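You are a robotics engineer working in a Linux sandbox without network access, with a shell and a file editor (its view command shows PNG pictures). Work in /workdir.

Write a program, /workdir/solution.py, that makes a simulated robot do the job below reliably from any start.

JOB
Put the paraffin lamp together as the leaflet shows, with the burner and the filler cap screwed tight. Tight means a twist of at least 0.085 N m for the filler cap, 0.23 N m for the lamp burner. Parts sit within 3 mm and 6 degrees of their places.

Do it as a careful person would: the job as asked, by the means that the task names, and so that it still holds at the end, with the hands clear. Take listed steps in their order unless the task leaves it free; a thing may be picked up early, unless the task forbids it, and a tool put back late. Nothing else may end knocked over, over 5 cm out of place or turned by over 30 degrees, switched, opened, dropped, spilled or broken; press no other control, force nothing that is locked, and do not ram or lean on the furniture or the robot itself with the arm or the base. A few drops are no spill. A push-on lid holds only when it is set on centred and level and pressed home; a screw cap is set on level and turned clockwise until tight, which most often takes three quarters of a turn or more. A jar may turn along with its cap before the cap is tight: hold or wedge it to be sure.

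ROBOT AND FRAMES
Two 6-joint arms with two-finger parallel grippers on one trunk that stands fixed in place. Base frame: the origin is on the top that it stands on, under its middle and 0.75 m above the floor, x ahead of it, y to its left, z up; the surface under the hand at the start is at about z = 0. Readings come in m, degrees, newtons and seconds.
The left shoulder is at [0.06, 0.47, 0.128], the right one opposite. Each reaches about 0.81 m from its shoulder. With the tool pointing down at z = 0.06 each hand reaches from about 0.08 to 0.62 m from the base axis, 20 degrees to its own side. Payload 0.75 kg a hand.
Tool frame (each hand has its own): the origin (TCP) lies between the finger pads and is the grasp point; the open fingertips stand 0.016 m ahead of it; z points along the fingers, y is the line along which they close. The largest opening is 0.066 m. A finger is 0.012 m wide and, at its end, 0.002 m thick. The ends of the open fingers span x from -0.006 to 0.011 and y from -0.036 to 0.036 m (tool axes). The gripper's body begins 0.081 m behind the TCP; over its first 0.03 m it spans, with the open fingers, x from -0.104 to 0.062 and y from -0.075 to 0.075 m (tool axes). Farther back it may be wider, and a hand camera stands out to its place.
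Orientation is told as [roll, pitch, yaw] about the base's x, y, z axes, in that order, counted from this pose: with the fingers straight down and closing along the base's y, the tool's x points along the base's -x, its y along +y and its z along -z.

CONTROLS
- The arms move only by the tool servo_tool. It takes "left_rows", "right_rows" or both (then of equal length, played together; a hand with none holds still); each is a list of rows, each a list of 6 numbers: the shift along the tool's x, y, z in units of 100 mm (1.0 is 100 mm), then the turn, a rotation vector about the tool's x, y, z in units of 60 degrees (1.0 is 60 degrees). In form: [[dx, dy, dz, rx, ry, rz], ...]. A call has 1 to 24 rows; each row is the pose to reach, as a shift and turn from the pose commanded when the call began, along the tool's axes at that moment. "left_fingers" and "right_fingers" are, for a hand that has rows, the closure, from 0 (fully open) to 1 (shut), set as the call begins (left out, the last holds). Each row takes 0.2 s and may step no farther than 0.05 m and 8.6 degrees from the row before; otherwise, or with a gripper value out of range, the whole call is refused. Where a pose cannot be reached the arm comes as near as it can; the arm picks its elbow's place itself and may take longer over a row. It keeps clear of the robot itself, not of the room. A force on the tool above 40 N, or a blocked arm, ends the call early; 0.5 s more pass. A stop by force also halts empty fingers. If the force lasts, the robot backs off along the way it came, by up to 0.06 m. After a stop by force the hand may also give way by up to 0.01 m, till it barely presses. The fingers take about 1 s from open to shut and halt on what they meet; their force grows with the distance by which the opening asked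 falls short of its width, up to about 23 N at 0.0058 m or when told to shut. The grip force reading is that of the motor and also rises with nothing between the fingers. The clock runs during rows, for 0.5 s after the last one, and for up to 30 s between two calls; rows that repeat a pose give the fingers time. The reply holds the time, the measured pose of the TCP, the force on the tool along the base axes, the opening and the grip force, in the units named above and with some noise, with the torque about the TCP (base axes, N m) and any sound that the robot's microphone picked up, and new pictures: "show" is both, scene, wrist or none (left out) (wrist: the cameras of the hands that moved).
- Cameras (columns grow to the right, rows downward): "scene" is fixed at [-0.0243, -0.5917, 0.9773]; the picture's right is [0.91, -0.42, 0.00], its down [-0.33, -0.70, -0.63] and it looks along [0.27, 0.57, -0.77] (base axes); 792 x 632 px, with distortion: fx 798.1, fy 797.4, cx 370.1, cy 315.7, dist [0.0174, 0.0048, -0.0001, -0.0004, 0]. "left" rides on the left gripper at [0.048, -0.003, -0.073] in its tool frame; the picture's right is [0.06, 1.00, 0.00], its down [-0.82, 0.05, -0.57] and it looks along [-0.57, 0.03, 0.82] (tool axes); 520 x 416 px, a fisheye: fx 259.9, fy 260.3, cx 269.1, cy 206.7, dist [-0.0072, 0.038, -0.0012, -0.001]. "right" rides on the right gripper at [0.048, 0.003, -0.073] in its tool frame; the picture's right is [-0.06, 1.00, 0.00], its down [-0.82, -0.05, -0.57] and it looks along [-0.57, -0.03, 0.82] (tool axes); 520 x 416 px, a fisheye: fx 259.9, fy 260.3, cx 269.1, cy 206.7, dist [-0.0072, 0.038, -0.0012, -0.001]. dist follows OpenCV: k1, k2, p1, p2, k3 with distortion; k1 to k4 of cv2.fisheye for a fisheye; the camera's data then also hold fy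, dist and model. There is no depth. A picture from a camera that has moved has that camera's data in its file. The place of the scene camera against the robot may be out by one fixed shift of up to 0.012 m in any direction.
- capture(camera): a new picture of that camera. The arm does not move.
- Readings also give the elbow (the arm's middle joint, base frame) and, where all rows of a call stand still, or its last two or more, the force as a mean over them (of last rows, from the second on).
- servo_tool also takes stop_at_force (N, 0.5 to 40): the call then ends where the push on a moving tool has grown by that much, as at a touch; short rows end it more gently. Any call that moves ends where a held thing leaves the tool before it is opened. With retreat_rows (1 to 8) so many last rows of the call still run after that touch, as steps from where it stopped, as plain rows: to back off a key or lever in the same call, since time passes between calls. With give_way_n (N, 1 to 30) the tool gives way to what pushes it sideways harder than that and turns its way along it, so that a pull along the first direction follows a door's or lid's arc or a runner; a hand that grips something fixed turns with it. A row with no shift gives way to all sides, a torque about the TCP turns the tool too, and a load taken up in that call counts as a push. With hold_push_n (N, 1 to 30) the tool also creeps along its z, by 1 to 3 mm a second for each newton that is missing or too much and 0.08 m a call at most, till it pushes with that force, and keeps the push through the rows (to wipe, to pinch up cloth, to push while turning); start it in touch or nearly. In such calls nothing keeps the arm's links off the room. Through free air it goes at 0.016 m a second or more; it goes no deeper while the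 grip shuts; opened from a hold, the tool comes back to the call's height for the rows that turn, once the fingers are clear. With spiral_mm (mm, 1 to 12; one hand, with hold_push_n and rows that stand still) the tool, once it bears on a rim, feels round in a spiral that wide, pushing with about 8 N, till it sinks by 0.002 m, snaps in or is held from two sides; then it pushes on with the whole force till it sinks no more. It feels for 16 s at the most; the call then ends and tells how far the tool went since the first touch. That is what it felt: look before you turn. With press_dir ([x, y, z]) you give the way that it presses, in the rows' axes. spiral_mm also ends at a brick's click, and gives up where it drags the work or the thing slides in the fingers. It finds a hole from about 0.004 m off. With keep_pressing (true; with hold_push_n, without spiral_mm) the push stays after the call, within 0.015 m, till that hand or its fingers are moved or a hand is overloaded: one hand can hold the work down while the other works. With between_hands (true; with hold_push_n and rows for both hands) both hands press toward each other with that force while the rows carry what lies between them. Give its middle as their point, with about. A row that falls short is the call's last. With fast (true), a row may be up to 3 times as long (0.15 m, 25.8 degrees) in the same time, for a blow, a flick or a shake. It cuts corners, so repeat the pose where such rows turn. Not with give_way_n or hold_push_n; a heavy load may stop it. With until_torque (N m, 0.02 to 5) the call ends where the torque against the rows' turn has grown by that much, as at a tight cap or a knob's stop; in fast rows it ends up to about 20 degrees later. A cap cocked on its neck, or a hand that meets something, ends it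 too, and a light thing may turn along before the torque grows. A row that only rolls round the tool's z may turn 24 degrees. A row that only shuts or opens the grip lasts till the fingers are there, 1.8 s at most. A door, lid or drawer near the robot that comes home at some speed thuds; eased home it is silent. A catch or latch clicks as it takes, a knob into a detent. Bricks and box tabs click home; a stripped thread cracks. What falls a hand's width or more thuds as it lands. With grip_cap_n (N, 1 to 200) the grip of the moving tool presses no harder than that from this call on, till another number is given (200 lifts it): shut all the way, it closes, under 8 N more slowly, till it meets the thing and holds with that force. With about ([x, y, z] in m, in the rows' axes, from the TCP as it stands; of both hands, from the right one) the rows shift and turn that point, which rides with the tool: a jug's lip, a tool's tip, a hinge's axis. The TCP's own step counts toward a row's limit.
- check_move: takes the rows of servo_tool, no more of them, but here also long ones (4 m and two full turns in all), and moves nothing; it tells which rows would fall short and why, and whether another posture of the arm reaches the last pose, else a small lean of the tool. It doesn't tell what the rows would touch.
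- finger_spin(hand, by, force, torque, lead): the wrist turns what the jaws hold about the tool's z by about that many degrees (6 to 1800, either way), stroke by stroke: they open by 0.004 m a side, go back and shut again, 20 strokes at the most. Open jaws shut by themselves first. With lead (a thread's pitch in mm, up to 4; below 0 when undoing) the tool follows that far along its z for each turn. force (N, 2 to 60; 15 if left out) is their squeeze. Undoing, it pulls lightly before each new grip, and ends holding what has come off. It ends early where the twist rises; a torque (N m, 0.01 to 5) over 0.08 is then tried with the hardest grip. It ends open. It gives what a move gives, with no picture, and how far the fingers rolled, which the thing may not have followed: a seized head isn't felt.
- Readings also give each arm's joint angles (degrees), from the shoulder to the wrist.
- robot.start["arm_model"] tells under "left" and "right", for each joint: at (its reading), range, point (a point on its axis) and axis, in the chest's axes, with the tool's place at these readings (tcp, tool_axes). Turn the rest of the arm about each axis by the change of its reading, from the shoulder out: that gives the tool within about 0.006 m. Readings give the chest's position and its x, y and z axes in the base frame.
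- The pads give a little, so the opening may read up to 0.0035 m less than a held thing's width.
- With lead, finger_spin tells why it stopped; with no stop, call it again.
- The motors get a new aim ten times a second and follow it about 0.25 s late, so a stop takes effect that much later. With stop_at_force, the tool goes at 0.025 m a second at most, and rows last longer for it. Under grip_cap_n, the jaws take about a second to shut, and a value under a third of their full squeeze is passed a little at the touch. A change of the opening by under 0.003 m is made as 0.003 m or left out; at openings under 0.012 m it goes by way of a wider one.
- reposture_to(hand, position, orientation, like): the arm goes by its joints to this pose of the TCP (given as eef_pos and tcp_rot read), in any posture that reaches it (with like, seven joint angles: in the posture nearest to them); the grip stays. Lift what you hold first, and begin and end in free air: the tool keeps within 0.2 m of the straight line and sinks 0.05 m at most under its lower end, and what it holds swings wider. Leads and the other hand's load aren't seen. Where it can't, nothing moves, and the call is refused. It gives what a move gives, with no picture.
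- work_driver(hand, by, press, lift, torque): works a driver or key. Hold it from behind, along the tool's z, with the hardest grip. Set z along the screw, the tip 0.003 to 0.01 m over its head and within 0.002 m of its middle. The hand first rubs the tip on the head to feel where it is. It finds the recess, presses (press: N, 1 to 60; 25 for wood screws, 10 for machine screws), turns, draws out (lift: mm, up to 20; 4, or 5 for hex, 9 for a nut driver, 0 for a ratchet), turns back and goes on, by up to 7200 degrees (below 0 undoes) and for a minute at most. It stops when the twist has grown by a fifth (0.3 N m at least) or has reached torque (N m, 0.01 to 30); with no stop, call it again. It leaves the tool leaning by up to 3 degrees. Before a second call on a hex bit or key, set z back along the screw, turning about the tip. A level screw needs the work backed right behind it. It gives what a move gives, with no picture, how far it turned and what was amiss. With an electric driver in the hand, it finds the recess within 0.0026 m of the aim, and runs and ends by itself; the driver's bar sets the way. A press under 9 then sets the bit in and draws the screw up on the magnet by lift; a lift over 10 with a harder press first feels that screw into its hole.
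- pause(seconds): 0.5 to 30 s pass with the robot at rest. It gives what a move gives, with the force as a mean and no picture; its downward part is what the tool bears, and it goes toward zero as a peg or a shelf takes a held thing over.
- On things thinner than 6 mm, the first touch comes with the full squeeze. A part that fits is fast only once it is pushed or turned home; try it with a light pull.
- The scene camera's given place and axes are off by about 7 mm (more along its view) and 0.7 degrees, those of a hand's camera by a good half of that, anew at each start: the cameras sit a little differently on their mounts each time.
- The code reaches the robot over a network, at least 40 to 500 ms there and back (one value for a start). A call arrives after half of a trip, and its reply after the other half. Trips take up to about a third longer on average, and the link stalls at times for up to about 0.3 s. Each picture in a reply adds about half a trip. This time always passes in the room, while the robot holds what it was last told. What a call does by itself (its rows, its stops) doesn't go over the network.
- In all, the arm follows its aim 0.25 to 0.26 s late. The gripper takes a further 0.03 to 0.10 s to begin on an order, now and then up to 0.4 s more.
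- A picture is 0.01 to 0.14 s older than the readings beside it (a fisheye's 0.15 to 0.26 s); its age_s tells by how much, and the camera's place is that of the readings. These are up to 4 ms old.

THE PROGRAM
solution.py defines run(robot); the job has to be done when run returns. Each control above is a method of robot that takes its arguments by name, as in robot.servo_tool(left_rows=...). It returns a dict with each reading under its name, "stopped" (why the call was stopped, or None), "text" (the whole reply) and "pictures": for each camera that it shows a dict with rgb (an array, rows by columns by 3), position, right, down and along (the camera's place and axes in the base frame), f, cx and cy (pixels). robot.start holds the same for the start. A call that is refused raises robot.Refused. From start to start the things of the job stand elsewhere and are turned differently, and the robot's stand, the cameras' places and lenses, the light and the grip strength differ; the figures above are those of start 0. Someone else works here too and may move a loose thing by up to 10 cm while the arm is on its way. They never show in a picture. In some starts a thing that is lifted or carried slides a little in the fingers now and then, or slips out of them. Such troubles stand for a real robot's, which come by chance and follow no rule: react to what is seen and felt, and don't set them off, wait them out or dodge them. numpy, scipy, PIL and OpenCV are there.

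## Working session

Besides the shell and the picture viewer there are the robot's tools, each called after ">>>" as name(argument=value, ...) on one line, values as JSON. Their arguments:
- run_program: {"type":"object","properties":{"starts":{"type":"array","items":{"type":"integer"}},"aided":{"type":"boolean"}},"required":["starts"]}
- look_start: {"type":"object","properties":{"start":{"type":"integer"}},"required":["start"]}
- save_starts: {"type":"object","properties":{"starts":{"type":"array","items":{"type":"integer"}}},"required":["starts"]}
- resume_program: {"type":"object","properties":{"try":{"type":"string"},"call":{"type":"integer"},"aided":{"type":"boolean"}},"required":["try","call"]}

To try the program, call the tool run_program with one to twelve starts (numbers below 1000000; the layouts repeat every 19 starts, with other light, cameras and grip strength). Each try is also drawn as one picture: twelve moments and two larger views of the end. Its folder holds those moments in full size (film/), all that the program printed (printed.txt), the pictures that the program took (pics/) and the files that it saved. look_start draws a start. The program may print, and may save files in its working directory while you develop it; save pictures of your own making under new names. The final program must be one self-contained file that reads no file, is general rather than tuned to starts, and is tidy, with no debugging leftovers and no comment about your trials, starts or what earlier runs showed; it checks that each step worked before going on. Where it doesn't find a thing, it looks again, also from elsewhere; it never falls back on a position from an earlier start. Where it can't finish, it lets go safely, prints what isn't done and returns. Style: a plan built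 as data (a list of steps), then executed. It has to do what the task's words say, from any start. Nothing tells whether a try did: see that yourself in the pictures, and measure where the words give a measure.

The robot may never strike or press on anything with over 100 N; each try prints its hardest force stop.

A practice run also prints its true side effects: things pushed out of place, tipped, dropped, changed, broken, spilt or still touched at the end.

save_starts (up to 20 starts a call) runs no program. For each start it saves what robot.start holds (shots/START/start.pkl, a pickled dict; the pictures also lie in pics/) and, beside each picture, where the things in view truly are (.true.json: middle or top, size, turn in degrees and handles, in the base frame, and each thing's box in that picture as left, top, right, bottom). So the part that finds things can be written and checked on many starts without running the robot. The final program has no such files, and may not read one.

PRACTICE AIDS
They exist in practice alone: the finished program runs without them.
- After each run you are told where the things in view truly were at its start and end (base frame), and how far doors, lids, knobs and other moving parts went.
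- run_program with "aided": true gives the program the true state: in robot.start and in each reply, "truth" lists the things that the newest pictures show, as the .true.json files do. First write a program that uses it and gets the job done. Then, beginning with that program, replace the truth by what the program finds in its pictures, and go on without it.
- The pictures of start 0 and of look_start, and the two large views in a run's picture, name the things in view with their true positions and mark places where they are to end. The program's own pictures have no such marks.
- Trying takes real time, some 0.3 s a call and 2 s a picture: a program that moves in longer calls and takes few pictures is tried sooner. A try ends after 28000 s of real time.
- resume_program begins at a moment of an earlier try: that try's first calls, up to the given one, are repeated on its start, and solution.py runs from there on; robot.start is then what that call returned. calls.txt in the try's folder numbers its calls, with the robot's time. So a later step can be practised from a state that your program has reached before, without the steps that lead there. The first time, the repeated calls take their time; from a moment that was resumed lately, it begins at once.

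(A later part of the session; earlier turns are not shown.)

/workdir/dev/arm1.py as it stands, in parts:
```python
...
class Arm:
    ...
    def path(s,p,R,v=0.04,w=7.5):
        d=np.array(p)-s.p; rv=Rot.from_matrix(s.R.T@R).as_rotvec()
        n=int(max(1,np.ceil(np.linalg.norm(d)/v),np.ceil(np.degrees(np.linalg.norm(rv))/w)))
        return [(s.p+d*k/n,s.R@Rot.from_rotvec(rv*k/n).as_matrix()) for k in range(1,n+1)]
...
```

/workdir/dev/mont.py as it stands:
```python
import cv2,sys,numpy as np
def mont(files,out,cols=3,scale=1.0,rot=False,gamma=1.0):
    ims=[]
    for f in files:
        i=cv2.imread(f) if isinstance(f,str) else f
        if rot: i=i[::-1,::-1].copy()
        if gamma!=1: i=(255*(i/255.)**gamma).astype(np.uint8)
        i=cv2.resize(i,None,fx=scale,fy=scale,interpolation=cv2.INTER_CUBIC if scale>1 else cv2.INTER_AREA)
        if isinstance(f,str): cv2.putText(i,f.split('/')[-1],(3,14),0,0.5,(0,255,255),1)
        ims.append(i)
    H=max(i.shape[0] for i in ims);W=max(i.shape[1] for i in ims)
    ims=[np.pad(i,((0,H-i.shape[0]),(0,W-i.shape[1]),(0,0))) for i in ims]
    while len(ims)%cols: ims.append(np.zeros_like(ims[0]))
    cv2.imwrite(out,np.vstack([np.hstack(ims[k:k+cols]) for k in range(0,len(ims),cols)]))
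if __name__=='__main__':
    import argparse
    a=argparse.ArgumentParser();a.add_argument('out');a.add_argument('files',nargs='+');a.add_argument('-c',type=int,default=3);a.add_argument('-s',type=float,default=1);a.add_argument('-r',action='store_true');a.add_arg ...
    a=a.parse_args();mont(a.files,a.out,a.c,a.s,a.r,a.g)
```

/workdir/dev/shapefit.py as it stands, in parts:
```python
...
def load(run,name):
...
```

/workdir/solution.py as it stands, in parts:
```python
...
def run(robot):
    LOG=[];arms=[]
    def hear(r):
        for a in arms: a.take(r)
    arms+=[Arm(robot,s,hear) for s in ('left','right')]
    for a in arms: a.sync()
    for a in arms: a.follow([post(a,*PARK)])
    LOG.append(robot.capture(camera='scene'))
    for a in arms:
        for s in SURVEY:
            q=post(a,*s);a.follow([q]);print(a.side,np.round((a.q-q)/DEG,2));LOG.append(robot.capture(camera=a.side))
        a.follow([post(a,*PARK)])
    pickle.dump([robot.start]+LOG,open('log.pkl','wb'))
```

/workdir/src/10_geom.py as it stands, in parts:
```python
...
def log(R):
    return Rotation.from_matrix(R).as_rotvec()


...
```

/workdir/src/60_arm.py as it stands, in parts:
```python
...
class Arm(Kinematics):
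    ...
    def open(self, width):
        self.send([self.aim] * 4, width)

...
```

>>> run_program(starts=[0,1,2,3,4,5,6,7,8,9], aided=true)

```text
start 0: the program ran to its end; ended at 70 s after 24 calls; force stops 0; side effects: none; picture: runs/017_start0/film.png
truly, at the start (base frame, m): round wick middle [0.223, 0.332, 0.039], turned 4.0 degrees; flame spreader middle [0.381, -0.257, 0.03], turned 115.0 degrees; shade ring middle [0.426, -0.089, 0.026], turned 64.0 degrees; lamp chimney middle [0.145, 0.314, 0.067], turned -162.0 degrees; opal lamp shade middle [0.38, 0.36, 0.052], turned -90.0 degrees; filler cap middle [0.224, 0.424, 0.019], turned 106.0 degrees; lamp burner middle [0.252, -0.054, 0.037], turned -79.0 degrees; khaki shorts middle [0.341, -0.424, 0.034], its own corners (two of the hem, then the upper outer ends) [[0.351, -0.378, 0.001], [0.222, -0.387, 0.001], [0.223, -0.491, 0.006], [0.371, -0.517, 0.002]], the middle of its top edge [0.265, -0.444, 0.001], 18% lying open; lamp font middle [0.29, 0.09, 0.095], turned -90.0 degrees; lamp board middle [0.32, 0.09, 0.012], turned -90.0 degrees; paraffin lamp leaflet middle [0.621, 0.318, 0.133], turned -87.0 degrees
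truly, at the end (base frame, m): round wick middle [0.223, 0.332, 0.039], turned 4.0 degrees; flame spreader middle [0.381, -0.257, 0.03], turned 115.0 degrees; shade ring middle [0.426, -0.089, 0.026], turned 64.0 degrees; lamp chimney middle [0.145, 0.314, 0.067], turned -162.0 degrees; opal lamp shade middle [0.38, 0.36, 0.052], turned -90.0 degrees; filler cap middle [0.224, 0.424, 0.019], turned 106.0 degrees; lamp burner middle [0.252, -0.054, 0.037], turned -79.0 degrees; khaki shorts middle [0.341, -0.424, 0.034], its own corners (two of the hem, then the upper outer ends) [[0.351, -0.378, 0.001], [0.222, -0.387, 0.001], [0.223, -0.491, 0.006], [0.371, -0.517, 0.002]], the middle of its top edge [0.265, -0.444, 0.001], 18% lying open
left [-0.07 -0.18 -0.01 -0.17 -0.21 -0.  ]
left [ 0.19  0.07  0.03 -0.15 -0.1   0.16]
left [-0.03  0.25 -0.23  0.29  0.01  0.  ]
right [-0.18 -0.05 -0.11  0.24 -0.17 -0.13]
right [-0.25 -0.04  0.22  0.08 -0.12 -0.33]
right [ 0.15  0.22 -0.19  0.04 -0.06  0.15]

start 1: the program ran to its end; ended at 88 s after 27 calls; force stops 0; side effects: none; picture: runs/017_start1/film.png
truly, at the start (base frame, m): round wick middle [0.146, -0.045, 0.027], turned -167.0 degrees; flame spreader middle [0.48, -0.053, 0.018], turned 56.0 degrees; shade ring middle [0.465, -0.179, 0.026], turned 178.0 degrees; lamp chimney middle [0.432, 0.154, 0.079], turned -156.0 degrees; opal lamp shade middle [0.348, 0.399, 0.052], turned 161.0 degrees; filler cap middle [0.254, 0.237, 0.019], turned 165.0 degrees; lamp burner middle [0.313, -0.266, 0.037], turned -163.0 degrees; lamp font middle [0.29, 0.04, 0.095], turned -90.0 degrees; lamp board middle [0.32, 0.04, 0.012], turned -90.0 degrees; khaki shorts middle [0.341, -0.474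, 0.034], its own corners (two of the hem, then the upper outer ends) [[0.351, -0.428, 0.001], [0.222, -0.437, 0.001], [0.223, -0.541, 0.006], [0.371, -0.567, 0.002]], the middle of its top edge [0.265, -0.494, 0.001], 18% lying open; paraffin lamp leaflet middle [0.612, 0.324, 0.133], turned -89.0 degrees
truly, at the end (base frame, m): round wick middle [0.146, -0.045, 0.027], turned -167.0 degrees; flame spreader middle [0.48, -0.053, 0.018], turned 56.0 degrees; shade ring middle [0.465, -0.179, 0.026], turned 178.0 degrees; lamp chimney middle [0.432, 0.154, 0.079], turned -156.0 degrees; opal lamp shade middle [0.348, 0.399, 0.052], turned 161.0 degrees; lamp burner middle [0.313, -0.266, 0.037], turned -163.0 degrees; khaki shorts middle [0.341, -0.474, 0.034], its own corners (two of the hem, then the upper outer ends) [[0.351, -0.428, 0.001], [0.222, -0.437, 0.001], [0.223, -0.541, 0.006], [0.371, -0.567, 0.002]], the middle of its top edge [0.265, -0.494, 0.001], 18% lying open; paraffin lamp leaflet middle [0.612, 0.324, 0.133], turned -89.0 degrees
left [-0.25 -0.08 -0.32 -0.04 -0.04 -0.36]
left [-0.01 -0.17  0.13  0.07 -0.03 -0.09]
left [ 0.01  0.31 -0.07  0.07 -0.04 -0.02]
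right [-0.14  0.15 -0.14 -0.17  0.15 -0.08]
right [-0.05  0.05 -0.2  -0.09 -0.06  0.23]
right [-0.29  0.04  0.08  0.54 -0.16 -0.39]

start 2: the program ran to its end; ended at 86 s after 26 calls; force stops 0; side effects: none; picture: runs/017_start2/film.png
truly, at the start (base frame, m): round wick middle [0.417, -0.01, 0.039], turned -39.0 degrees; flame spreader middle [0.395, -0.119, 0.03], turned 178.0 degrees; shade ring middle [0.373, -0.26, 0.026], turned 14.0 degrees; lamp chimney middle [0.063, 0.114, 0.026], turned 108.0 degrees; opal lamp shade middle [0.38, 0.31, 0.052], turned -90.0 degrees; filler cap middle [0.155, 0.279, 0.007], turned 23.0 degrees; lamp burner middle [0.15, 0.183, 0.032], turned 143.0 degrees; lamp font middle [0.29, 0.04, 0.095], turned -90.0 degrees; lamp board middle [0.32, 0.04, 0.012], turned -90.0 degrees; paraffin lamp leaflet middle [0.617, 0.305, 0.133], turned -87.0 degrees
truly, at the end (base frame, m): round wick middle [0.417, -0.01, 0.039], turned -39.0 degrees; flame spreader middle [0.395, -0.119, 0.03], turned 178.0 degrees; shade ring middle [0.373, -0.26, 0.026], turned 14.0 degrees; lamp chimney middle [0.063, 0.114, 0.026], turned 108.0 degrees; opal lamp shade middle [0.38, 0.31, 0.052], turned -90.0 degrees; lamp burner middle [0.15, 0.183, 0.032], turned 143.0 degrees; khaki shorts middle [0.341, -0.474, 0.034], its own corners (two of the hem, then the upper outer ends) [[0.351, -0.428, 0.001], [0.222, -0.437, 0.001], [0.223, -0.541, 0.006], [0.371, -0.567, 0.002]], the middle of its top edge [0.265, -0.494, 0.001], 18% lying open
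left [ 0.34  0.25 -0.33 -0.26  0.19  0.18]
left [ 0.31  0.01 -0.11 -0.21  0.18  0.16]
left [-0.24 -0.05  0.05  0.45  0.02 -0.37]
right [ 0.   -0.22 -0.05 -0.29 -0.38  0.05]
right [ 0.   -0.06  0.09 -0.15 -0.16  0.07]
right [ 0.01  0.35 -0.17  0.31  0.22 -0.21]

start 3: the program ran to its end; ended at 78 s after 24 calls; force stops 0; side effects: none; picture: runs/017_start3/film.png
truly, at the start (base frame, m): round wick middle [0.136, 0.317, 0.015], turned 90.0 degrees; flame spreader middle [0.371, -0.125, 0.03], turned -91.0 degrees; shade ring middle [0.395, -0.26, 0.026], turned -168.0 degrees; lamp chimney middle [0.211, 0.176, 0.079], turned -135.0 degrees; opal lamp shade middle [0.363, 0.318, 0.052], turned 119.0 degrees; filler cap middle [0.403, 0.142, 0.019], turned 42.0 degrees; lamp burner middle [0.49, -0.081, 0.032], turned -170.0 degrees; lamp font middle [0.29, 0.04, 0.095], turned -90.0 degrees; khaki shorts middle [0.341, -0.474, 0.034], its own corners (two of the hem, then the upper outer ends) [[0.351, -0.428, 0.001], [0.222, -0.437, 0.001], [0.223, -0.541, 0.006], [0.371, -0.567, 0.002]], the middle of its top edge [0.265, -0.494, 0.001], 18% lying open; lamp board middle [0.32, 0.04, 0.012], turned -90.0 degrees; paraffin lamp leaflet middle [0.619, 0.287, 0.133], turned -88.0 degrees
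truly, at the end (base frame, m): round wick middle [0.136, 0.317, 0.015], turned 90.0 degrees; flame spreader middle [0.371, -0.125, 0.03], turned -91.0 degrees; shade ring middle [0.395, -0.26, 0.026], turned -168.0 degrees; lamp chimney middle [0.211, 0.176, 0.079], turned -135.0 degrees; opal lamp shade middle [0.363, 0.318, 0.052], turned 119.0 degrees; filler cap middle [0.403, 0.142, 0.019], turned 42.0 degrees; lamp burner middle [0.49, -0.081, 0.032], turned -170.0 degrees; khaki shorts middle [0.341, -0.474, 0.034], its own corners (two of the hem, then the upper outer ends) [[0.351, -0.428, 0.001], [0.222, -0.437, 0.001], [0.223, -0.541, 0.006], [0.371, -0.567, 0.002]], the middle of its top edge [0.265, -0.494, 0.001], 18% lying open
left [ 0.   -0.1  -0.04 -0.1   0.1   0.08]
left [ 0.34 -0.2   0.26 -0.15 -0.19  0.3 ]
left [ 0.    0.28 -0.2   0.19 -0.23  0.23]
right [-0.22 -0.02 -0.1   0.11 -0.16 -0.1 ]
right [ 0.06 -0.1   0.18 -0.23 -0.28  0.  ]
right [-0.09  0.21 -0.09  0.29 -0.22 -0.22]

start 4: the program ran to its end; ended at 85 s after 25 calls; force stops 0; side effects: none; picture: runs/017_start4/film.png
truly, at the start (base frame, m): round wick middle [0.452, -0.006, 0.039], turned -179.0 degrees; flame spreader middle [0.149, -0.049, 0.018], turned -169.0 degrees; shade ring middle [0.43, -0.202, 0.026], turned -40.0 degrees; lamp chimney middle [0.209, 0.37, 0.079], turned 45.0 degrees; opal lamp shade middle [0.347, 0.33, 0.052], turned 103.0 degrees; filler cap middle [0.128, 0.233, 0.007], turned -43.0 degrees; lamp burner middle [0.259, -0.11, 0.037], turned -90.0 degrees; lamp font middle [0.29, 0.04, 0.095], turned -90.0 degrees; lamp board middle [0.32, 0.04, 0.012], turned -90.0 degrees; paraffin lamp leaflet middle [0.622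, 0.276, 0.133], turned -81.0 degrees; khaki shorts middle [0.341, -0.474, 0.034], its own corners (two of the hem, then the upper outer ends) [[0.351, -0.428, 0.001], [0.222, -0.437, 0.001], [0.223, -0.541, 0.006], [0.371, -0.567, 0.002]], the middle of its top edge [0.265, -0.494, 0.001], 18% lying open
truly, at the end (base frame, m): round wick middle [0.452, -0.006, 0.039], turned -179.0 degrees; flame spreader middle [0.149, -0.049, 0.018], turned -169.0 degrees; shade ring middle [0.43, -0.202, 0.026], turned -40.0 degrees; lamp chimney middle [0.209, 0.37, 0.079], turned 45.0 degrees; opal lamp shade middle [0.347, 0.33, 0.052], turned 103.0 degrees; filler cap middle [0.128, 0.233, 0.007], turned -43.0 degrees; lamp burner middle [0.259, -0.11, 0.037], turned -90.0 degrees; khaki shorts middle [0.341, -0.474, 0.034], its own corners (two of the hem, then the upper outer ends) [[0.351, -0.428, 0.001], [0.222, -0.437, 0.001], [0.223, -0.541, 0.006], [0.371, -0.567, 0.002]], the middle of its top edge [0.265, -0.494, 0.001], 18% lying open
left [ 0.06  0.03 -0.22 -0.25 -0.01  0.01]
left [-0.1  -0.2   0.22 -0.03 -0.44 -0.1 ]
left [ 0.03  0.22 -0.15  0.16 -0.07 -0.04]
right [-0.19 -0.13 -0.06  0.21 -0.05 -0.05]
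right [-0.05  0.11 -0.07 -0.01 -0.18 -0.06]
right [-0.08 -0.04  0.24  0.29 -0.04 -0.01]

start 5: the program ran to its end; ended at 81 s after 26 calls; force stops 0; side effects: none; picture: runs/017_start5/film.png
truly, at the start (base frame, m): round wick middle [0.22, 0.358, 0.039], turned 59.0 degrees; flame spreader middle [0.431, -0.139, 0.03], turned -174.0 degrees; shade ring middle [0.389, -0.294, 0.026], turned -177.0 degrees; lamp chimney middle [0.601, 0.009, 0.026], turned -88.0 degrees; opal lamp shade middle [0.38, 0.31, 0.052], turned -90.0 degrees; filler cap middle [0.206, 0.305, 0.019], turned -109.0 degrees; lamp burner middle [0.154, -0.269, 0.033], turned -139.0 degrees; lamp font middle [0.29, 0.04, 0.095], turned -90.0 degrees; lamp board middle [0.32, 0.04, 0.012], turned -90.0 degrees; paraffin lamp leaflet middle [0.622, 0.28, 0.133], turned -90.0 degrees
truly, at the end (base frame, m): flame spreader middle [0.431, -0.139, 0.03], turned -174.0 degrees; shade ring middle [0.389, -0.294, 0.026], turned -177.0 degrees; lamp chimney middle [0.601, 0.009, 0.026], turned -88.0 degrees; opal lamp shade middle [0.38, 0.31, 0.052], turned -90.0 degrees; lamp burner middle [0.154, -0.269, 0.033], turned -139.0 degrees; khaki shorts middle [0.341, -0.473, 0.034], its own corners (two of the hem, then the upper outer ends) [[0.351, -0.428, 0.001], [0.222, -0.437, 0.001], [0.223, -0.541, 0.006], [0.371, -0.567, 0.002]], the middle of its top edge [0.265, -0.494, 0.001], 18% lying open
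left [ 0.04  0.18 -0.4  -0.19  0.15 -0.2 ]
left [ 0.1   0.04 -0.04 -0.15  0.02 -0.03]
left [-0.18  0.18 -0.17  0.34 -0.16 -0.14]
right [ 0.02 -0.03 -0.05  0.17 -0.07 -0.05]
right [-0.18  0.    0.08 -0.07 -0.   -0.3 ]
right [-0.11  0.31 -0.18  0.24  0.07 -0.15]

start 6: the program ran to its end; ended at 84 s after 26 calls; force stops 0; side effects: none; picture: runs/017_start6/film.png
truly, at the start (base frame, m): round wick middle [0.195, 0.222, 0.039], turned -4.0 degrees; flame spreader middle [0.255, -0.086, 0.03], turned -86.0 degrees; shade ring middle [0.418, -0.249, 0.026], turned -20.0 degrees; lamp chimney middle [0.422, 0.167, 0.079], turned 104.0 degrees; opal lamp shade middle [0.302, 0.388, 0.052], turned -89.0 degrees; filler cap middle [0.141, 0.042, 0.007], turned -113.0 degrees; lamp burner middle [0.426, -0.093, 0.037], turned -109.0 degrees; lamp font middle [0.29, 0.04, 0.095], turned -90.0 degrees; lamp board middle [0.32, 0.04, 0.012], turned -90.0 degrees; paraffin lamp leaflet middle [0.617, 0.286, 0.133], turned -98.0 degrees
truly, at the end (base frame, m): round wick middle [0.195, 0.222, 0.039], turned -4.0 degrees; flame spreader middle [0.255, -0.086, 0.03], turned -86.0 degrees; shade ring middle [0.418, -0.249, 0.026], turned -20.0 degrees; lamp chimney middle [0.422, 0.167, 0.079], turned 104.0 degrees; opal lamp shade middle [0.302, 0.388, 0.052], turned -89.0 degrees; filler cap middle [0.141, 0.042, 0.007], turned -113.0 degrees; lamp burner middle [0.426, -0.093, 0.037], turned -109.0 degrees; khaki shorts middle [0.341, -0.474, 0.034], its own corners (two of the hem, then the upper outer ends) [[0.351, -0.428, 0.001], [0.222, -0.437, 0.001], [0.223, -0.541, 0.006], [0.371, -0.567, 0.002]], the middle of its top edge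 [0.265, -0.494, 0.001], 18% lying open
left [-0.21  0.01 -0.28 -0.06  0.14 -0.32]
left [ 0.24 -0.19  0.35 -0.15 -0.15  0.11]
left [-0.05  0.53 -0.66  0.29  0.15 -0.33]
right [ 0.11  0.06 -0.19 -0.06 -0.    0.19]
right [ 0.34 -0.05  0.18  0.22 -0.07  0.29]
right [ 0.13 -0.01 -0.09  0.05 -0.21  0.2 ]

start 7: the program ran to its end; ended at 86 s after 26 calls; force stops 0; side effects: none; picture: runs/017_start7/film.png
truly, at the start (base frame, m): round wick middle [0.346, 0.184, 0.039], turned 115.0 degrees; flame spreader middle [0.073, 0.092, 0.012], turned 89.0 degrees; shade ring middle [0.447, -0.14, 0.026], turned 158.0 degrees; lamp chimney middle [0.432, 0.172, 0.079], turned -111.0 degrees; opal lamp shade middle [0.383, 0.401, 0.052], turned 71.0 degrees; filler cap middle [0.179, 0.018, 0.019], turned -163.0 degrees; lamp burner middle [0.196, -0.255, 0.037], turned -162.0 degrees; lamp font middle [0.29, 0.04, 0.095], turned -90.0 degrees; lamp board middle [0.32, 0.04, 0.012], turned -90.0 degrees; paraffin lamp leaflet middle [0.592, 0.279, 0.133], turned -91.0 degrees
truly, at the end (base frame, m): round wick middle [0.346, 0.184, 0.039], turned 115.0 degrees; flame spreader middle [0.073, 0.092, 0.012], turned 89.0 degrees; shade ring middle [0.447, -0.14, 0.026], turned 158.0 degrees; lamp chimney middle [0.432, 0.172, 0.079], turned -111.0 degrees; opal lamp shade middle [0.383, 0.401, 0.052], turned 71.0 degrees; filler cap middle [0.179, 0.018, 0.019], turned -163.0 degrees; lamp burner middle [0.196, -0.255, 0.037], turned -162.0 degrees; khaki shorts middle [0.341, -0.474, 0.034], its own corners (two of the hem, then the upper outer ends) [[0.351, -0.428, 0.001], [0.222, -0.437, 0.001], [0.223, -0.541, 0.006], [0.371, -0.567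, 0.002]], the middle of its top edge [0.265, -0.494, 0.001], 18% lying open
left [-0.17  0.08 -0.2  -0.12 -0.14 -0.1 ]
left [ 0.03 -0.01  0.13 -0.14  0.03  0.1 ]
left [-0.17  0.05  0.14  0.12 -0.02 -0.21]
right [ 0.15  0.16 -0.31 -0.06  0.02  0.24]
right [ 0.05 -0.27  0.47  0.07 -0.28  0.07]
right [-0.2   0.5  -0.87  0.44  0.14 -0.31]

start 8: the program ran to its end; ended at 85 s after 26 calls; force stops 0; side effects: none; picture: runs/017_start8/film.png
truly, at the start (base frame, m): round wick middle [0.191, 0.243, 0.039], turned 69.0 degrees; flame spreader middle [0.224, -0.27, 0.03], turned -42.0 degrees; shade ring middle [0.466, -0.267, 0.026], turned 142.0 degrees; lamp chimney middle [0.428, 0.112, 0.079], turned -139.0 degrees; opal lamp shade middle [0.353, 0.324, 0.052], turned -95.0 degrees; filler cap middle [0.256, 0.191, 0.019], turned -167.0 degrees; lamp burner middle [0.488, -0.09, 0.032], turned 22.0 degrees; lamp font middle [0.29, 0.04, 0.095], turned -90.0 degrees; lamp board middle [0.32, 0.04, 0.012], turned -90.0 degrees; paraffin lamp leaflet middle [0.627, 0.317, 0.133], turned -80.0 degrees
truly, at the end (base frame, m): round wick middle [0.191, 0.243, 0.039], turned 69.0 degrees; flame spreader middle [0.224, -0.27, 0.03], turned -42.0 degrees; shade ring middle [0.466, -0.267, 0.026], turned 142.0 degrees; lamp chimney middle [0.428, 0.112, 0.079], turned -139.0 degrees; opal lamp shade middle [0.353, 0.324, 0.052], turned -95.0 degrees; filler cap middle [0.256, 0.191, 0.019], turned -167.0 degrees; lamp burner middle [0.488, -0.09, 0.032], turned 22.0 degrees; khaki shorts middle [0.341, -0.473, 0.034], its own corners (two of the hem, then the upper outer ends) [[0.351, -0.428, 0.001], [0.222, -0.437, 0.001], [0.223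, -0.541, 0.006], [0.371, -0.567, 0.002]], the middle of its top edge [0.265, -0.494, 0.001], 18% lying open
left [ 0.14 -0.14 -0.1  -0.12 -0.02  0.21]
left [ 0.16  0.09 -0.06  0.15  0.11  0.2 ]
left [-0.07  0.03  0.04  0.32 -0.19 -0.02]
right [-0.13  0.05 -0.14 -0.15 -0.08 -0.37]
right [ 0.21 -0.11  0.25 -0.15 -0.13  0.08]
right [-0.02  0.2  -0.18  0.45  0.01 -0.06]

start 9: the program ran to its end; ended at 85 s after 26 calls; force stops 0; side effects: none; picture: runs/017_start9/film.png
truly, at the start (base frame, m): round wick middle [0.145, 0.191, 0.027], turned 18.0 degrees; flame spreader middle [0.425, -0.309, 0.03], turned -114.0 degrees; shade ring middle [0.448, -0.174, 0.026], turned 48.0 degrees; lamp chimney middle [0.234, 0.293, 0.079], turned -37.0 degrees; opal lamp shade middle [0.39, 0.246, 0.052], turned -80.0 degrees; filler cap middle [0.4, 0.08, 0.019], turned 113.0 degrees; lamp burner middle [0.242, -0.297, 0.037], turned -2.0 degrees; lamp font middle [0.29, 0.04, 0.095], turned -90.0 degrees; lamp board middle [0.32, 0.04, 0.012], turned -90.0 degrees; khaki shorts middle [0.341, -0.473, 0.034], its own corners (two of the hem, then the upper outer ends) [[0.351, -0.428, 0.001], [0.222, -0.437, 0.001], [0.223, -0.541, 0.006], [0.371, -0.567, 0.002]], the middle of its top edge [0.265, -0.494, 0.001], 18% lying open; paraffin lamp leaflet middle [0.602, 0.307, 0.133], turned -85.0 degrees
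truly, at the end (base frame, m): flame spreader middle [0.425, -0.309, 0.03], turned -114.0 degrees; shade ring middle [0.448, -0.174, 0.026], turned 48.0 degrees; lamp chimney middle [0.234, 0.293, 0.079], turned -37.0 degrees; opal lamp shade middle [0.39, 0.246, 0.052], turned -80.0 degrees; filler cap middle [0.4, 0.08, 0.019], turned 113.0 degrees; lamp burner middle [0.242, -0.297, 0.037], turned -2.0 degrees; khaki shorts middle [0.341, -0.473, 0.034], its own corners (two of the hem, then the upper outer ends) [[0.351, -0.428, 0.001], [0.222, -0.437, 0.001], [0.223, -0.541, 0.006], [0.371, -0.567, 0.002]], the middle of its top edge [0.265, -0.494, 0.001], 18% lying open; paraffin lamp leaflet middle [0.602, 0.307, 0.133], turned -85.0 degrees
left [-0.19  0.03 -0.34 -0.08 -0.05 -0.  ]
left [-0.07 -0.44  0.68 -0.02 -0.52  0.12]
left [-0.08  0.6  -0.8   0.13  0.22 -0.29]
right [ 0.07 -0.11 -0.   -0.25 -0.09  0.22]
right [-0.02 -0.2   0.06 -0.15  0.01  0.14]
right [-0.27  0.53 -0.66  0.49  0.25 -0.33]
```

```bash
cd /workdir; sed -i 's/print(a.side,np.round((a.q-q)\/DEG,2));//' solution.py
```

```text
(no output)
```

>>> run_program(starts=[10,11,12,13,14,15,16,17,18], aided=true)

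```text
start 10: the program ran to its end; ended at 65 s after 23 calls; force stops 0; side effects: none; picture: runs/018_start10/film.png
truly, at the start (base frame, m): round wick middle [0.141, 0.236, 0.027], turned 33.0 degrees; flame spreader middle [0.418, 0.105, 0.03], turned 151.0 degrees; shade ring middle [0.42, -0.2, 0.026], turned -12.0 degrees; lamp chimney middle [0.594, 0.002, 0.026], turned 77.0 degrees; opal lamp shade middle [0.351, 0.348, 0.052], turned 178.0 degrees; filler cap middle [0.178, 0.181, 0.019], turned -117.0 degrees; lamp burner middle [0.151, 0.055, 0.032], turned 101.0 degrees; khaki shorts middle [0.341, -0.424, 0.034], its own corners (two of the hem, then the upper outer ends) [[0.351, -0.378, 0.001], [0.222, -0.387, 0.001], [0.223, -0.491, 0.006], [0.371, -0.517, 0.002]], the middle of its top edge [0.265, -0.444, 0.001], 18% lying open; paraffin lamp leaflet middle [0.599, 0.375, 0.133], turned -86.0 degrees; lamp font middle [0.29, 0.09, 0.095], turned -90.0 degrees; lamp board middle [0.32, 0.09, 0.012], turned -90.0 degrees
truly, at the end (base frame, m): round wick middle [0.141, 0.236, 0.027], turned 33.0 degrees; flame spreader middle [0.418, 0.105, 0.03], turned 151.0 degrees; shade ring middle [0.42, -0.2, 0.026], turned -12.0 degrees; lamp chimney middle [0.594, 0.002, 0.026], turned 77.0 degrees; opal lamp shade middle [0.351, 0.348, 0.052], turned 178.0 degrees; filler cap middle [0.178, 0.181, 0.019], turned -117.0 degrees; lamp burner middle [0.151, 0.055, 0.032], turned 101.0 degrees; khaki shorts middle [0.341, -0.424, 0.034], its own corners (two of the hem, then the upper outer ends) [[0.351, -0.378, 0.001], [0.222, -0.387, 0.001], [0.223, -0.491, 0.006], [0.371, -0.517, 0.002]], the middle of its top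 edge [0.265, -0.444, 0.001], 18% lying open; paraffin lamp leaflet middle [0.599, 0.375, 0.133], turned -86.0 degrees

start 11: the program ran to its end; ended at 82 s after 26 calls; force stops 0; side effects: none; picture: runs/018_start11/film.png
truly, at the start (base frame, m): round wick middle [0.227, 0.393, 0.039], turned -29.0 degrees; flame spreader middle [0.286, -0.272, 0.03], turned 39.0 degrees; shade ring middle [0.412, -0.267, 0.026], turned 77.0 degrees; lamp chimney middle [0.388, 0.225, 0.079], turned -165.0 degrees; opal lamp shade middle [0.261, 0.267, 0.052], turned -77.0 degrees; filler cap middle [0.186, 0.136, 0.019], turned 24.0 degrees; lamp burner middle [0.177, -0.132, 0.037], turned -111.0 degrees; lamp font middle [0.29, 0.04, 0.095], turned -90.0 degrees; lamp board middle [0.32, 0.04, 0.012], turned -90.0 degrees; paraffin lamp leaflet middle [0.591, 0.298, 0.133], turned -90.0 degrees
truly, at the end (base frame, m): round wick middle [0.227, 0.393, 0.039], turned -29.0 degrees; flame spreader middle [0.286, -0.272, 0.03], turned 39.0 degrees; shade ring middle [0.412, -0.267, 0.026], turned 77.0 degrees; lamp chimney middle [0.388, 0.225, 0.079], turned -165.0 degrees; opal lamp shade middle [0.261, 0.267, 0.052], turned -77.0 degrees; filler cap middle [0.186, 0.136, 0.019], turned 24.0 degrees; lamp burner middle [0.177, -0.132, 0.037], turned -111.0 degrees; khaki shorts middle [0.341, -0.473, 0.034], its own corners (two of the hem, then the upper outer ends) [[0.351, -0.428, 0.001], [0.222, -0.437, 0.001], [0.223, -0.541, 0.006], [0.371, -0.567, 0.002]], the middle of its top edge [0.265, -0.494, 0.001], 18% lying open; paraffin lamp leaflet middle [0.591, 0.298, 0.133], turned -90.0 degrees

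start 12: the program ran to its end; ended at 80 s after 26 calls; force stops 0; side effects: none; picture: runs/018_start12/film.png
truly, at the start (base frame, m): round wick middle [0.127, -0.071, 0.015], turned 89.0 degrees; flame spreader middle [0.323, -0.093, 0.03], turned 156.0 degrees; shade ring middle [0.442, -0.173, 0.026], turned 72.0 degrees; lamp chimney middle [0.141, 0.264, 0.067], turned 131.0 degrees; opal lamp shade middle [0.344, 0.291, 0.052], turned -180.0 degrees; filler cap middle [0.415, 0.104, 0.019], turned 16.0 degrees; lamp burner middle [0.151, -0.24, 0.032], turned 105.0 degrees; lamp font middle [0.29, 0.04, 0.095], turned -90.0 degrees; lamp board middle [0.32, 0.04, 0.012], turned -90.0 degrees; khaki shorts middle [0.341, -0.474, 0.034], its own corners (two of the hem, then the upper outer ends) [[0.351, -0.428, 0.001], [0.222, -0.437, 0.001], [0.223, -0.541, 0.006], [0.371, -0.567, 0.002]], the middle of its top edge [0.265, -0.494, 0.001], 18% lying open; paraffin lamp leaflet middle [0.615, 0.295, 0.133], turned -87.0 degrees
truly, at the end (base frame, m): round wick middle [0.127, -0.071, 0.015], turned 89.0 degrees; flame spreader middle [0.323, -0.093, 0.03], turned 156.0 degrees; shade ring middle [0.442, -0.173, 0.026], turned 72.0 degrees; lamp chimney middle [0.141, 0.264, 0.067], turned 131.0 degrees; opal lamp shade middle [0.344, 0.291, 0.052], turned -180.0 degrees; filler cap middle [0.415, 0.104, 0.019], turned 16.0 degrees; lamp burner middle [0.151, -0.24, 0.032], turned 105.0 degrees; khaki shorts middle [0.341, -0.474, 0.034], its own corners (two of the hem, then the upper outer ends) [[0.351, -0.428, 0.001], [0.222, -0.437, 0.001], [0.223, -0.541, 0.006], [0.371, -0.567, 0.002]], the middle of its top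 edge [0.265, -0.494, 0.001], 18% lying open

start 13: the program ran to its end; ended at 66 s after 23 calls; force stops 0; side effects: none; picture: runs/018_start13/film.png
truly, at the start (base frame, m): round wick middle [0.12, -0.043, 0.015], turned 92.0 degrees; flame spreader middle [0.183, -0.184, 0.03], turned 103.0 degrees; shade ring middle [0.465, -0.098, 0.026], turned -90.0 degrees; lamp chimney middle [0.43, 0.042, 0.079], turned 46.0 degrees; opal lamp shade middle [0.33, 0.376, 0.052], turned 154.0 degrees; filler cap middle [0.192, 0.37, 0.019], turned 130.0 degrees; lamp burner middle [0.17, 0.177, 0.037], turned -143.0 degrees; khaki shorts middle [0.341, -0.474, 0.034], its own corners (two of the hem, then the upper outer ends) [[0.351, -0.428, 0.001], [0.222, -0.437, 0.001], [0.223, -0.541, 0.006], [0.371, -0.567, 0.002]], the middle of its top edge [0.265, -0.494, 0.001], 18% lying open; paraffin lamp leaflet middle [0.61, 0.329, 0.133], turned -86.0 degrees; lamp font middle [0.29, 0.04, 0.095], turned -90.0 degrees; lamp board middle [0.32, 0.04, 0.012], turned -90.0 degrees
truly, at the end (base frame, m): round wick middle [0.12, -0.043, 0.015], turned 92.0 degrees; flame spreader middle [0.183, -0.184, 0.03], turned 103.0 degrees; shade ring middle [0.465, -0.098, 0.026], turned -90.0 degrees; lamp chimney middle [0.43, 0.042, 0.079], turned 46.0 degrees; opal lamp shade middle [0.33, 0.376, 0.052], turned 154.0 degrees; filler cap middle [0.192, 0.37, 0.019], turned 130.0 degrees; lamp burner middle [0.17, 0.177, 0.037], turned -143.0 degrees; khaki shorts middle [0.341, -0.474, 0.034], its own corners (two of the hem, then the upper outer ends) [[0.351, -0.428, 0.001], [0.222, -0.437, 0.001], [0.223, -0.541, 0.006], [0.371,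 -0.567, 0.002]], the middle of its top edge [0.265, -0.494, 0.001], 18% lying open; paraffin lamp leaflet middle [0.61, 0.329, 0.133], turned -86.0 degrees

start 14: the program ran to its end; ended at 67 s after 24 calls; force stops 0; side effects: none; picture: runs/018_start14/film.png
truly, at the start (base frame, m): round wick middle [0.191, 0.381, 0.039], turned 119.0 degrees; flame spreader middle [0.416, -0.264, 0.03], turned 15.0 degrees; shade ring middle [0.411, -0.101, 0.026], turned 134.0 degrees; lamp chimney middle [0.24, 0.274, 0.079], turned 36.0 degrees; opal lamp shade middle [0.38, 0.36, 0.052], turned -90.0 degrees; filler cap middle [0.177, 0.055, 0.019], turned 174.0 degrees; lamp burner middle [0.227, -0.07, 0.037], turned 29.0 degrees; lamp font middle [0.29, 0.09, 0.095], turned -90.0 degrees; khaki shorts middle [0.341, -0.424, 0.034], its own corners (two of the hem, then the upper outer ends) [[0.351, -0.378, 0.001], [0.222, -0.387, 0.001], [0.223, -0.491, 0.006], [0.371, -0.517, 0.002]], the middle of its top edge [0.265, -0.444, 0.001], 18% lying open; lamp board middle [0.32, 0.09, 0.012], turned -90.0 degrees; paraffin lamp leaflet middle [0.614, 0.371, 0.133], turned -85.0 degrees
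truly, at the end (base frame, m): round wick middle [0.191, 0.381, 0.039], turned 119.0 degrees; flame spreader middle [0.416, -0.264, 0.03], turned 15.0 degrees; shade ring middle [0.411, -0.101, 0.026], turned 134.0 degrees; lamp chimney middle [0.24, 0.274, 0.079], turned 36.0 degrees; opal lamp shade middle [0.38, 0.36, 0.052], turned -90.0 degrees; filler cap middle [0.177, 0.055, 0.019], turned 174.0 degrees; lamp burner middle [0.227, -0.07, 0.037], turned 29.0 degrees; khaki shorts middle [0.341, -0.424, 0.034], its own corners (two of the hem, then the upper outer ends) [[0.351, -0.378, 0.001], [0.222, -0.387, 0.001], [0.223, -0.491, 0.006], [0.371, -0.517, 0.002]], the middle of its top edge [0.265, -0.444, 0.001], 18% lying open; paraffin lamp leaflet middle [0.614, 0.371, 0.133], turned -85.0 degrees

start 15: the program ran to its end; ended at 69 s after 23 calls; force stops 0; side effects: none; picture: runs/018_start15/film.png
truly, at the start (base frame, m): round wick middle [0.333, -0.059, 0.039], turned 60.0 degrees; flame spreader middle [0.187, -0.028, 0.03], turned 55.0 degrees; shade ring middle [0.459, -0.086, 0.026], turned -87.0 degrees; lamp chimney middle [0.385, 0.225, 0.079], turned -90.0 degrees; opal lamp shade middle [0.377, 0.454, 0.052], turned -43.0 degrees; filler cap middle [0.246, 0.388, 0.019], turned 113.0 degrees; lamp burner middle [0.154, 0.223, 0.032], turned -163.0 degrees; khaki shorts middle [0.341, -0.424, 0.034], its own corners (two of the hem, then the upper outer ends) [[0.351, -0.378, 0.001], [0.222, -0.387, 0.001], [0.223, -0.491, 0.006], [0.371, -0.517, 0.002]], the middle of its top edge [0.265, -0.444, 0.001], 18% lying open; paraffin lamp leaflet middle [0.608, 0.35, 0.133], turned -83.0 degrees; lamp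 font middle [0.29, 0.09, 0.095], turned -90.0 degrees; lamp board middle [0.32, 0.09, 0.012], turned -90.0 degrees
truly, at the end (base frame, m): round wick middle [0.333, -0.059, 0.039], turned 60.0 degrees; flame spreader middle [0.187, -0.028, 0.03], turned 55.0 degrees; shade ring middle [0.459, -0.086, 0.026], turned -87.0 degrees; lamp chimney middle [0.385, 0.225, 0.079], turned -90.0 degrees; opal lamp shade middle [0.377, 0.454, 0.052], turned -43.0 degrees; filler cap middle [0.246, 0.388, 0.019], turned 113.0 degrees; lamp burner middle [0.154, 0.223, 0.032], turned -163.0 degrees; khaki shorts middle [0.341, -0.424, 0.034], its own corners (two of the hem, then the upper outer ends) [[0.351, -0.378, 0.001], [0.222, -0.387, 0.001], [0.223, -0.491, 0.006], [0.371, -0.517, 0.002]], the middle of its top edge [0.265, -0.444, 0.001], 18% lying open; paraffin lamp leaflet middle [0.608, 0.35, 0.133], turned -83.0 degrees

start 16: the program ran to its end; ended at 82 s after 26 calls; force stops 0; side effects: none; picture: runs/018_start16/film.png
truly, at the start (base frame, m): round wick middle [0.125, 0.16, 0.015], turned -88.0 degrees; flame spreader middle [0.412, -0.089, 0.03], turned 27.0 degrees; shade ring middle [0.433, -0.231, 0.026], turned 116.0 degrees; lamp chimney middle [0.357, 0.199, 0.079], turned 89.0 degrees; opal lamp shade middle [0.35, 0.402, 0.052], turned -93.0 degrees; filler cap middle [0.418, 0.277, 0.019], turned -155.0 degrees; lamp burner middle [0.268, -0.259, 0.037], turned 149.0 degrees; lamp font middle [0.29, 0.04, 0.095], turned -90.0 degrees; lamp board middle [0.32, 0.04, 0.012], turned -90.0 degrees; paraffin lamp leaflet middle [0.627, 0.288, 0.133], turned -91.0 degrees
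truly, at the end (base frame, m): round wick middle [0.125, 0.16, 0.015], turned -88.0 degrees; flame spreader middle [0.412, -0.089, 0.03], turned 27.0 degrees; shade ring middle [0.433, -0.231, 0.026], turned 116.0 degrees; lamp chimney middle [0.357, 0.199, 0.079], turned 89.0 degrees; opal lamp shade middle [0.35, 0.402, 0.052], turned -93.0 degrees; filler cap middle [0.418, 0.277, 0.019], turned -155.0 degrees; lamp burner middle [0.268, -0.259, 0.037], turned 149.0 degrees; khaki shorts middle [0.341, -0.473, 0.034], its own corners (two of the hem, then the upper outer ends) [[0.351, -0.428, 0.001], [0.222, -0.437, 0.001], [0.223, -0.541, 0.006], [0.371, -0.567, 0.002]], the middle of its top edge [0.265, -0.494, 0.001], 18% lying open

start 17: the program ran to its end; ended at 79 s after 24 calls; force stops 0; side effects: none; picture: runs/018_start17/film.png
truly, at the start (base frame, m): round wick middle [0.265, 0.36, 0.039], turned 149.0 degrees; flame spreader middle [0.46, 0.043, 0.03], turned 15.0 degrees; shade ring middle [0.482, -0.168, 0.023], turned -120.0 degrees; lamp chimney middle [0.058, 0.117, 0.026], turned -82.0 degrees; opal lamp shade middle [0.38, 0.36, 0.052], turned -90.0 degrees; filler cap middle [0.141, 0.123, 0.007], turned 167.0 degrees; lamp burner middle [0.322, -0.106, 0.037], turned 175.0 degrees; lamp font middle [0.29, 0.09, 0.095], turned -90.0 degrees; khaki shorts middle [0.341, -0.424, 0.034], its own corners (two of the hem, then the upper outer ends) [[0.351, -0.378, 0.001], [0.222, -0.387, 0.001], [0.223, -0.491, 0.006], [0.371, -0.517, 0.002]], the middle of its top edge [0.265, -0.444, 0.001], 18% lying open; lamp board middle [0.32, 0.09, 0.012], turned -90.0 degrees; paraffin lamp leaflet middle [0.609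, 0.389, 0.133], turned -83.0 degrees
truly, at the end (base frame, m): round wick middle [0.265, 0.36, 0.039], turned 149.0 degrees; flame spreader middle [0.46, 0.043, 0.03], turned 15.0 degrees; shade ring middle [0.482, -0.168, 0.023], turned -120.0 degrees; lamp chimney middle [0.058, 0.117, 0.026], turned -82.0 degrees; opal lamp shade middle [0.38, 0.36, 0.052], turned -90.0 degrees; filler cap middle [0.141, 0.123, 0.007], turned 167.0 degrees; lamp burner middle [0.322, -0.106, 0.037], turned 175.0 degrees; khaki shorts middle [0.341, -0.424, 0.034], its own corners (two of the hem, then the upper outer ends) [[0.351, -0.378, 0.001], [0.222, -0.387, 0.001], [0.223, -0.491, 0.006], [0.371, -0.517, 0.002]], the middle of its top edge [0.265, -0.444, 0.001], 18% lying open; paraffin lamp leaflet middle [0.609, 0.389, 0.133], turned -83.0 degrees

start 18: the program ran to its end; ended at 80 s after 26 calls; force stops 0; side effects: none; picture: runs/018_start18/film.png
truly, at the start (base frame, m): round wick middle [0.415, 0.08, 0.039], turned 14.0 degrees; flame spreader middle [0.15, -0.077, 0.018], turned 70.0 degrees; shade ring middle [0.453, -0.225, 0.026], turned 121.0 degrees; lamp chimney middle [0.26, 0.209, 0.079], turned 179.0 degrees; opal lamp shade middle [0.38, 0.31, 0.052], turned -90.0 degrees; filler cap middle [0.147, 0.229, 0.007], turned -164.0 degrees; lamp burner middle [0.142, 0.067, 0.025], turned 27.0 degrees; lamp font middle [0.29, 0.04, 0.095], turned -90.0 degrees; lamp board middle [0.32, 0.04, 0.012], turned -90.0 degrees; paraffin lamp leaflet middle [0.626, 0.318, 0.133], turned -100.0 degrees
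truly, at the end (base frame, m): round wick middle [0.415, 0.08, 0.039], turned 14.0 degrees; flame spreader middle [0.15, -0.077, 0.018], turned 70.0 degrees; shade ring middle [0.453, -0.225, 0.026], turned 121.0 degrees; lamp chimney middle [0.26, 0.209, 0.079], turned 179.0 degrees; opal lamp shade middle [0.38, 0.31, 0.052], turned -90.0 degrees; filler cap middle [0.147, 0.229, 0.007], turned -164.0 degrees; lamp burner middle [0.142, 0.067, 0.025], turned 27.0 degrees; khaki shorts middle [0.341, -0.473, 0.034], its own corners (two of the hem, then the upper outer ends) [[0.351, -0.428, 0.001], [0.222, -0.437, 0.001], [0.223, -0.541, 0.006], [0.371, -0.567, 0.002]], the middle of its top edge [0.265, -0.494, 0.001], 18% lying open
```

```bash
cd /workdir; python3 - <<'E'
import pickle,sys,glob
sys.path.insert(0,'dev')
from mont import mont
P=[]
for s in (5,17):
    l=pickle.load(open(glob.glob(f'runs/01[78]_start{s}')[0]+'/log.pkl','rb'))
    P+=[list(r['pictures'].values())[0]['rgb'][::-1,::-1,::-1] for r in l[2:]]
mont(P,'tmp/a.png',3)
print(l[0]['truth'][0], list(l[2]['pictures']['left']))
E
```

```text
{'name': 'round wick', 'centre': [0.265, 0.36, 0.039], 'size': [0.03, 0.03, 0.053], 'yaw': 149.0, 'tilt': 0, 'foot_top_z': [0.012, 0.065]} ['position', 'right', 'down', 'along', 'f', 'cx', 'cy', 'fy', 'dist', 'model', 'age_s', 'rgb']
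```

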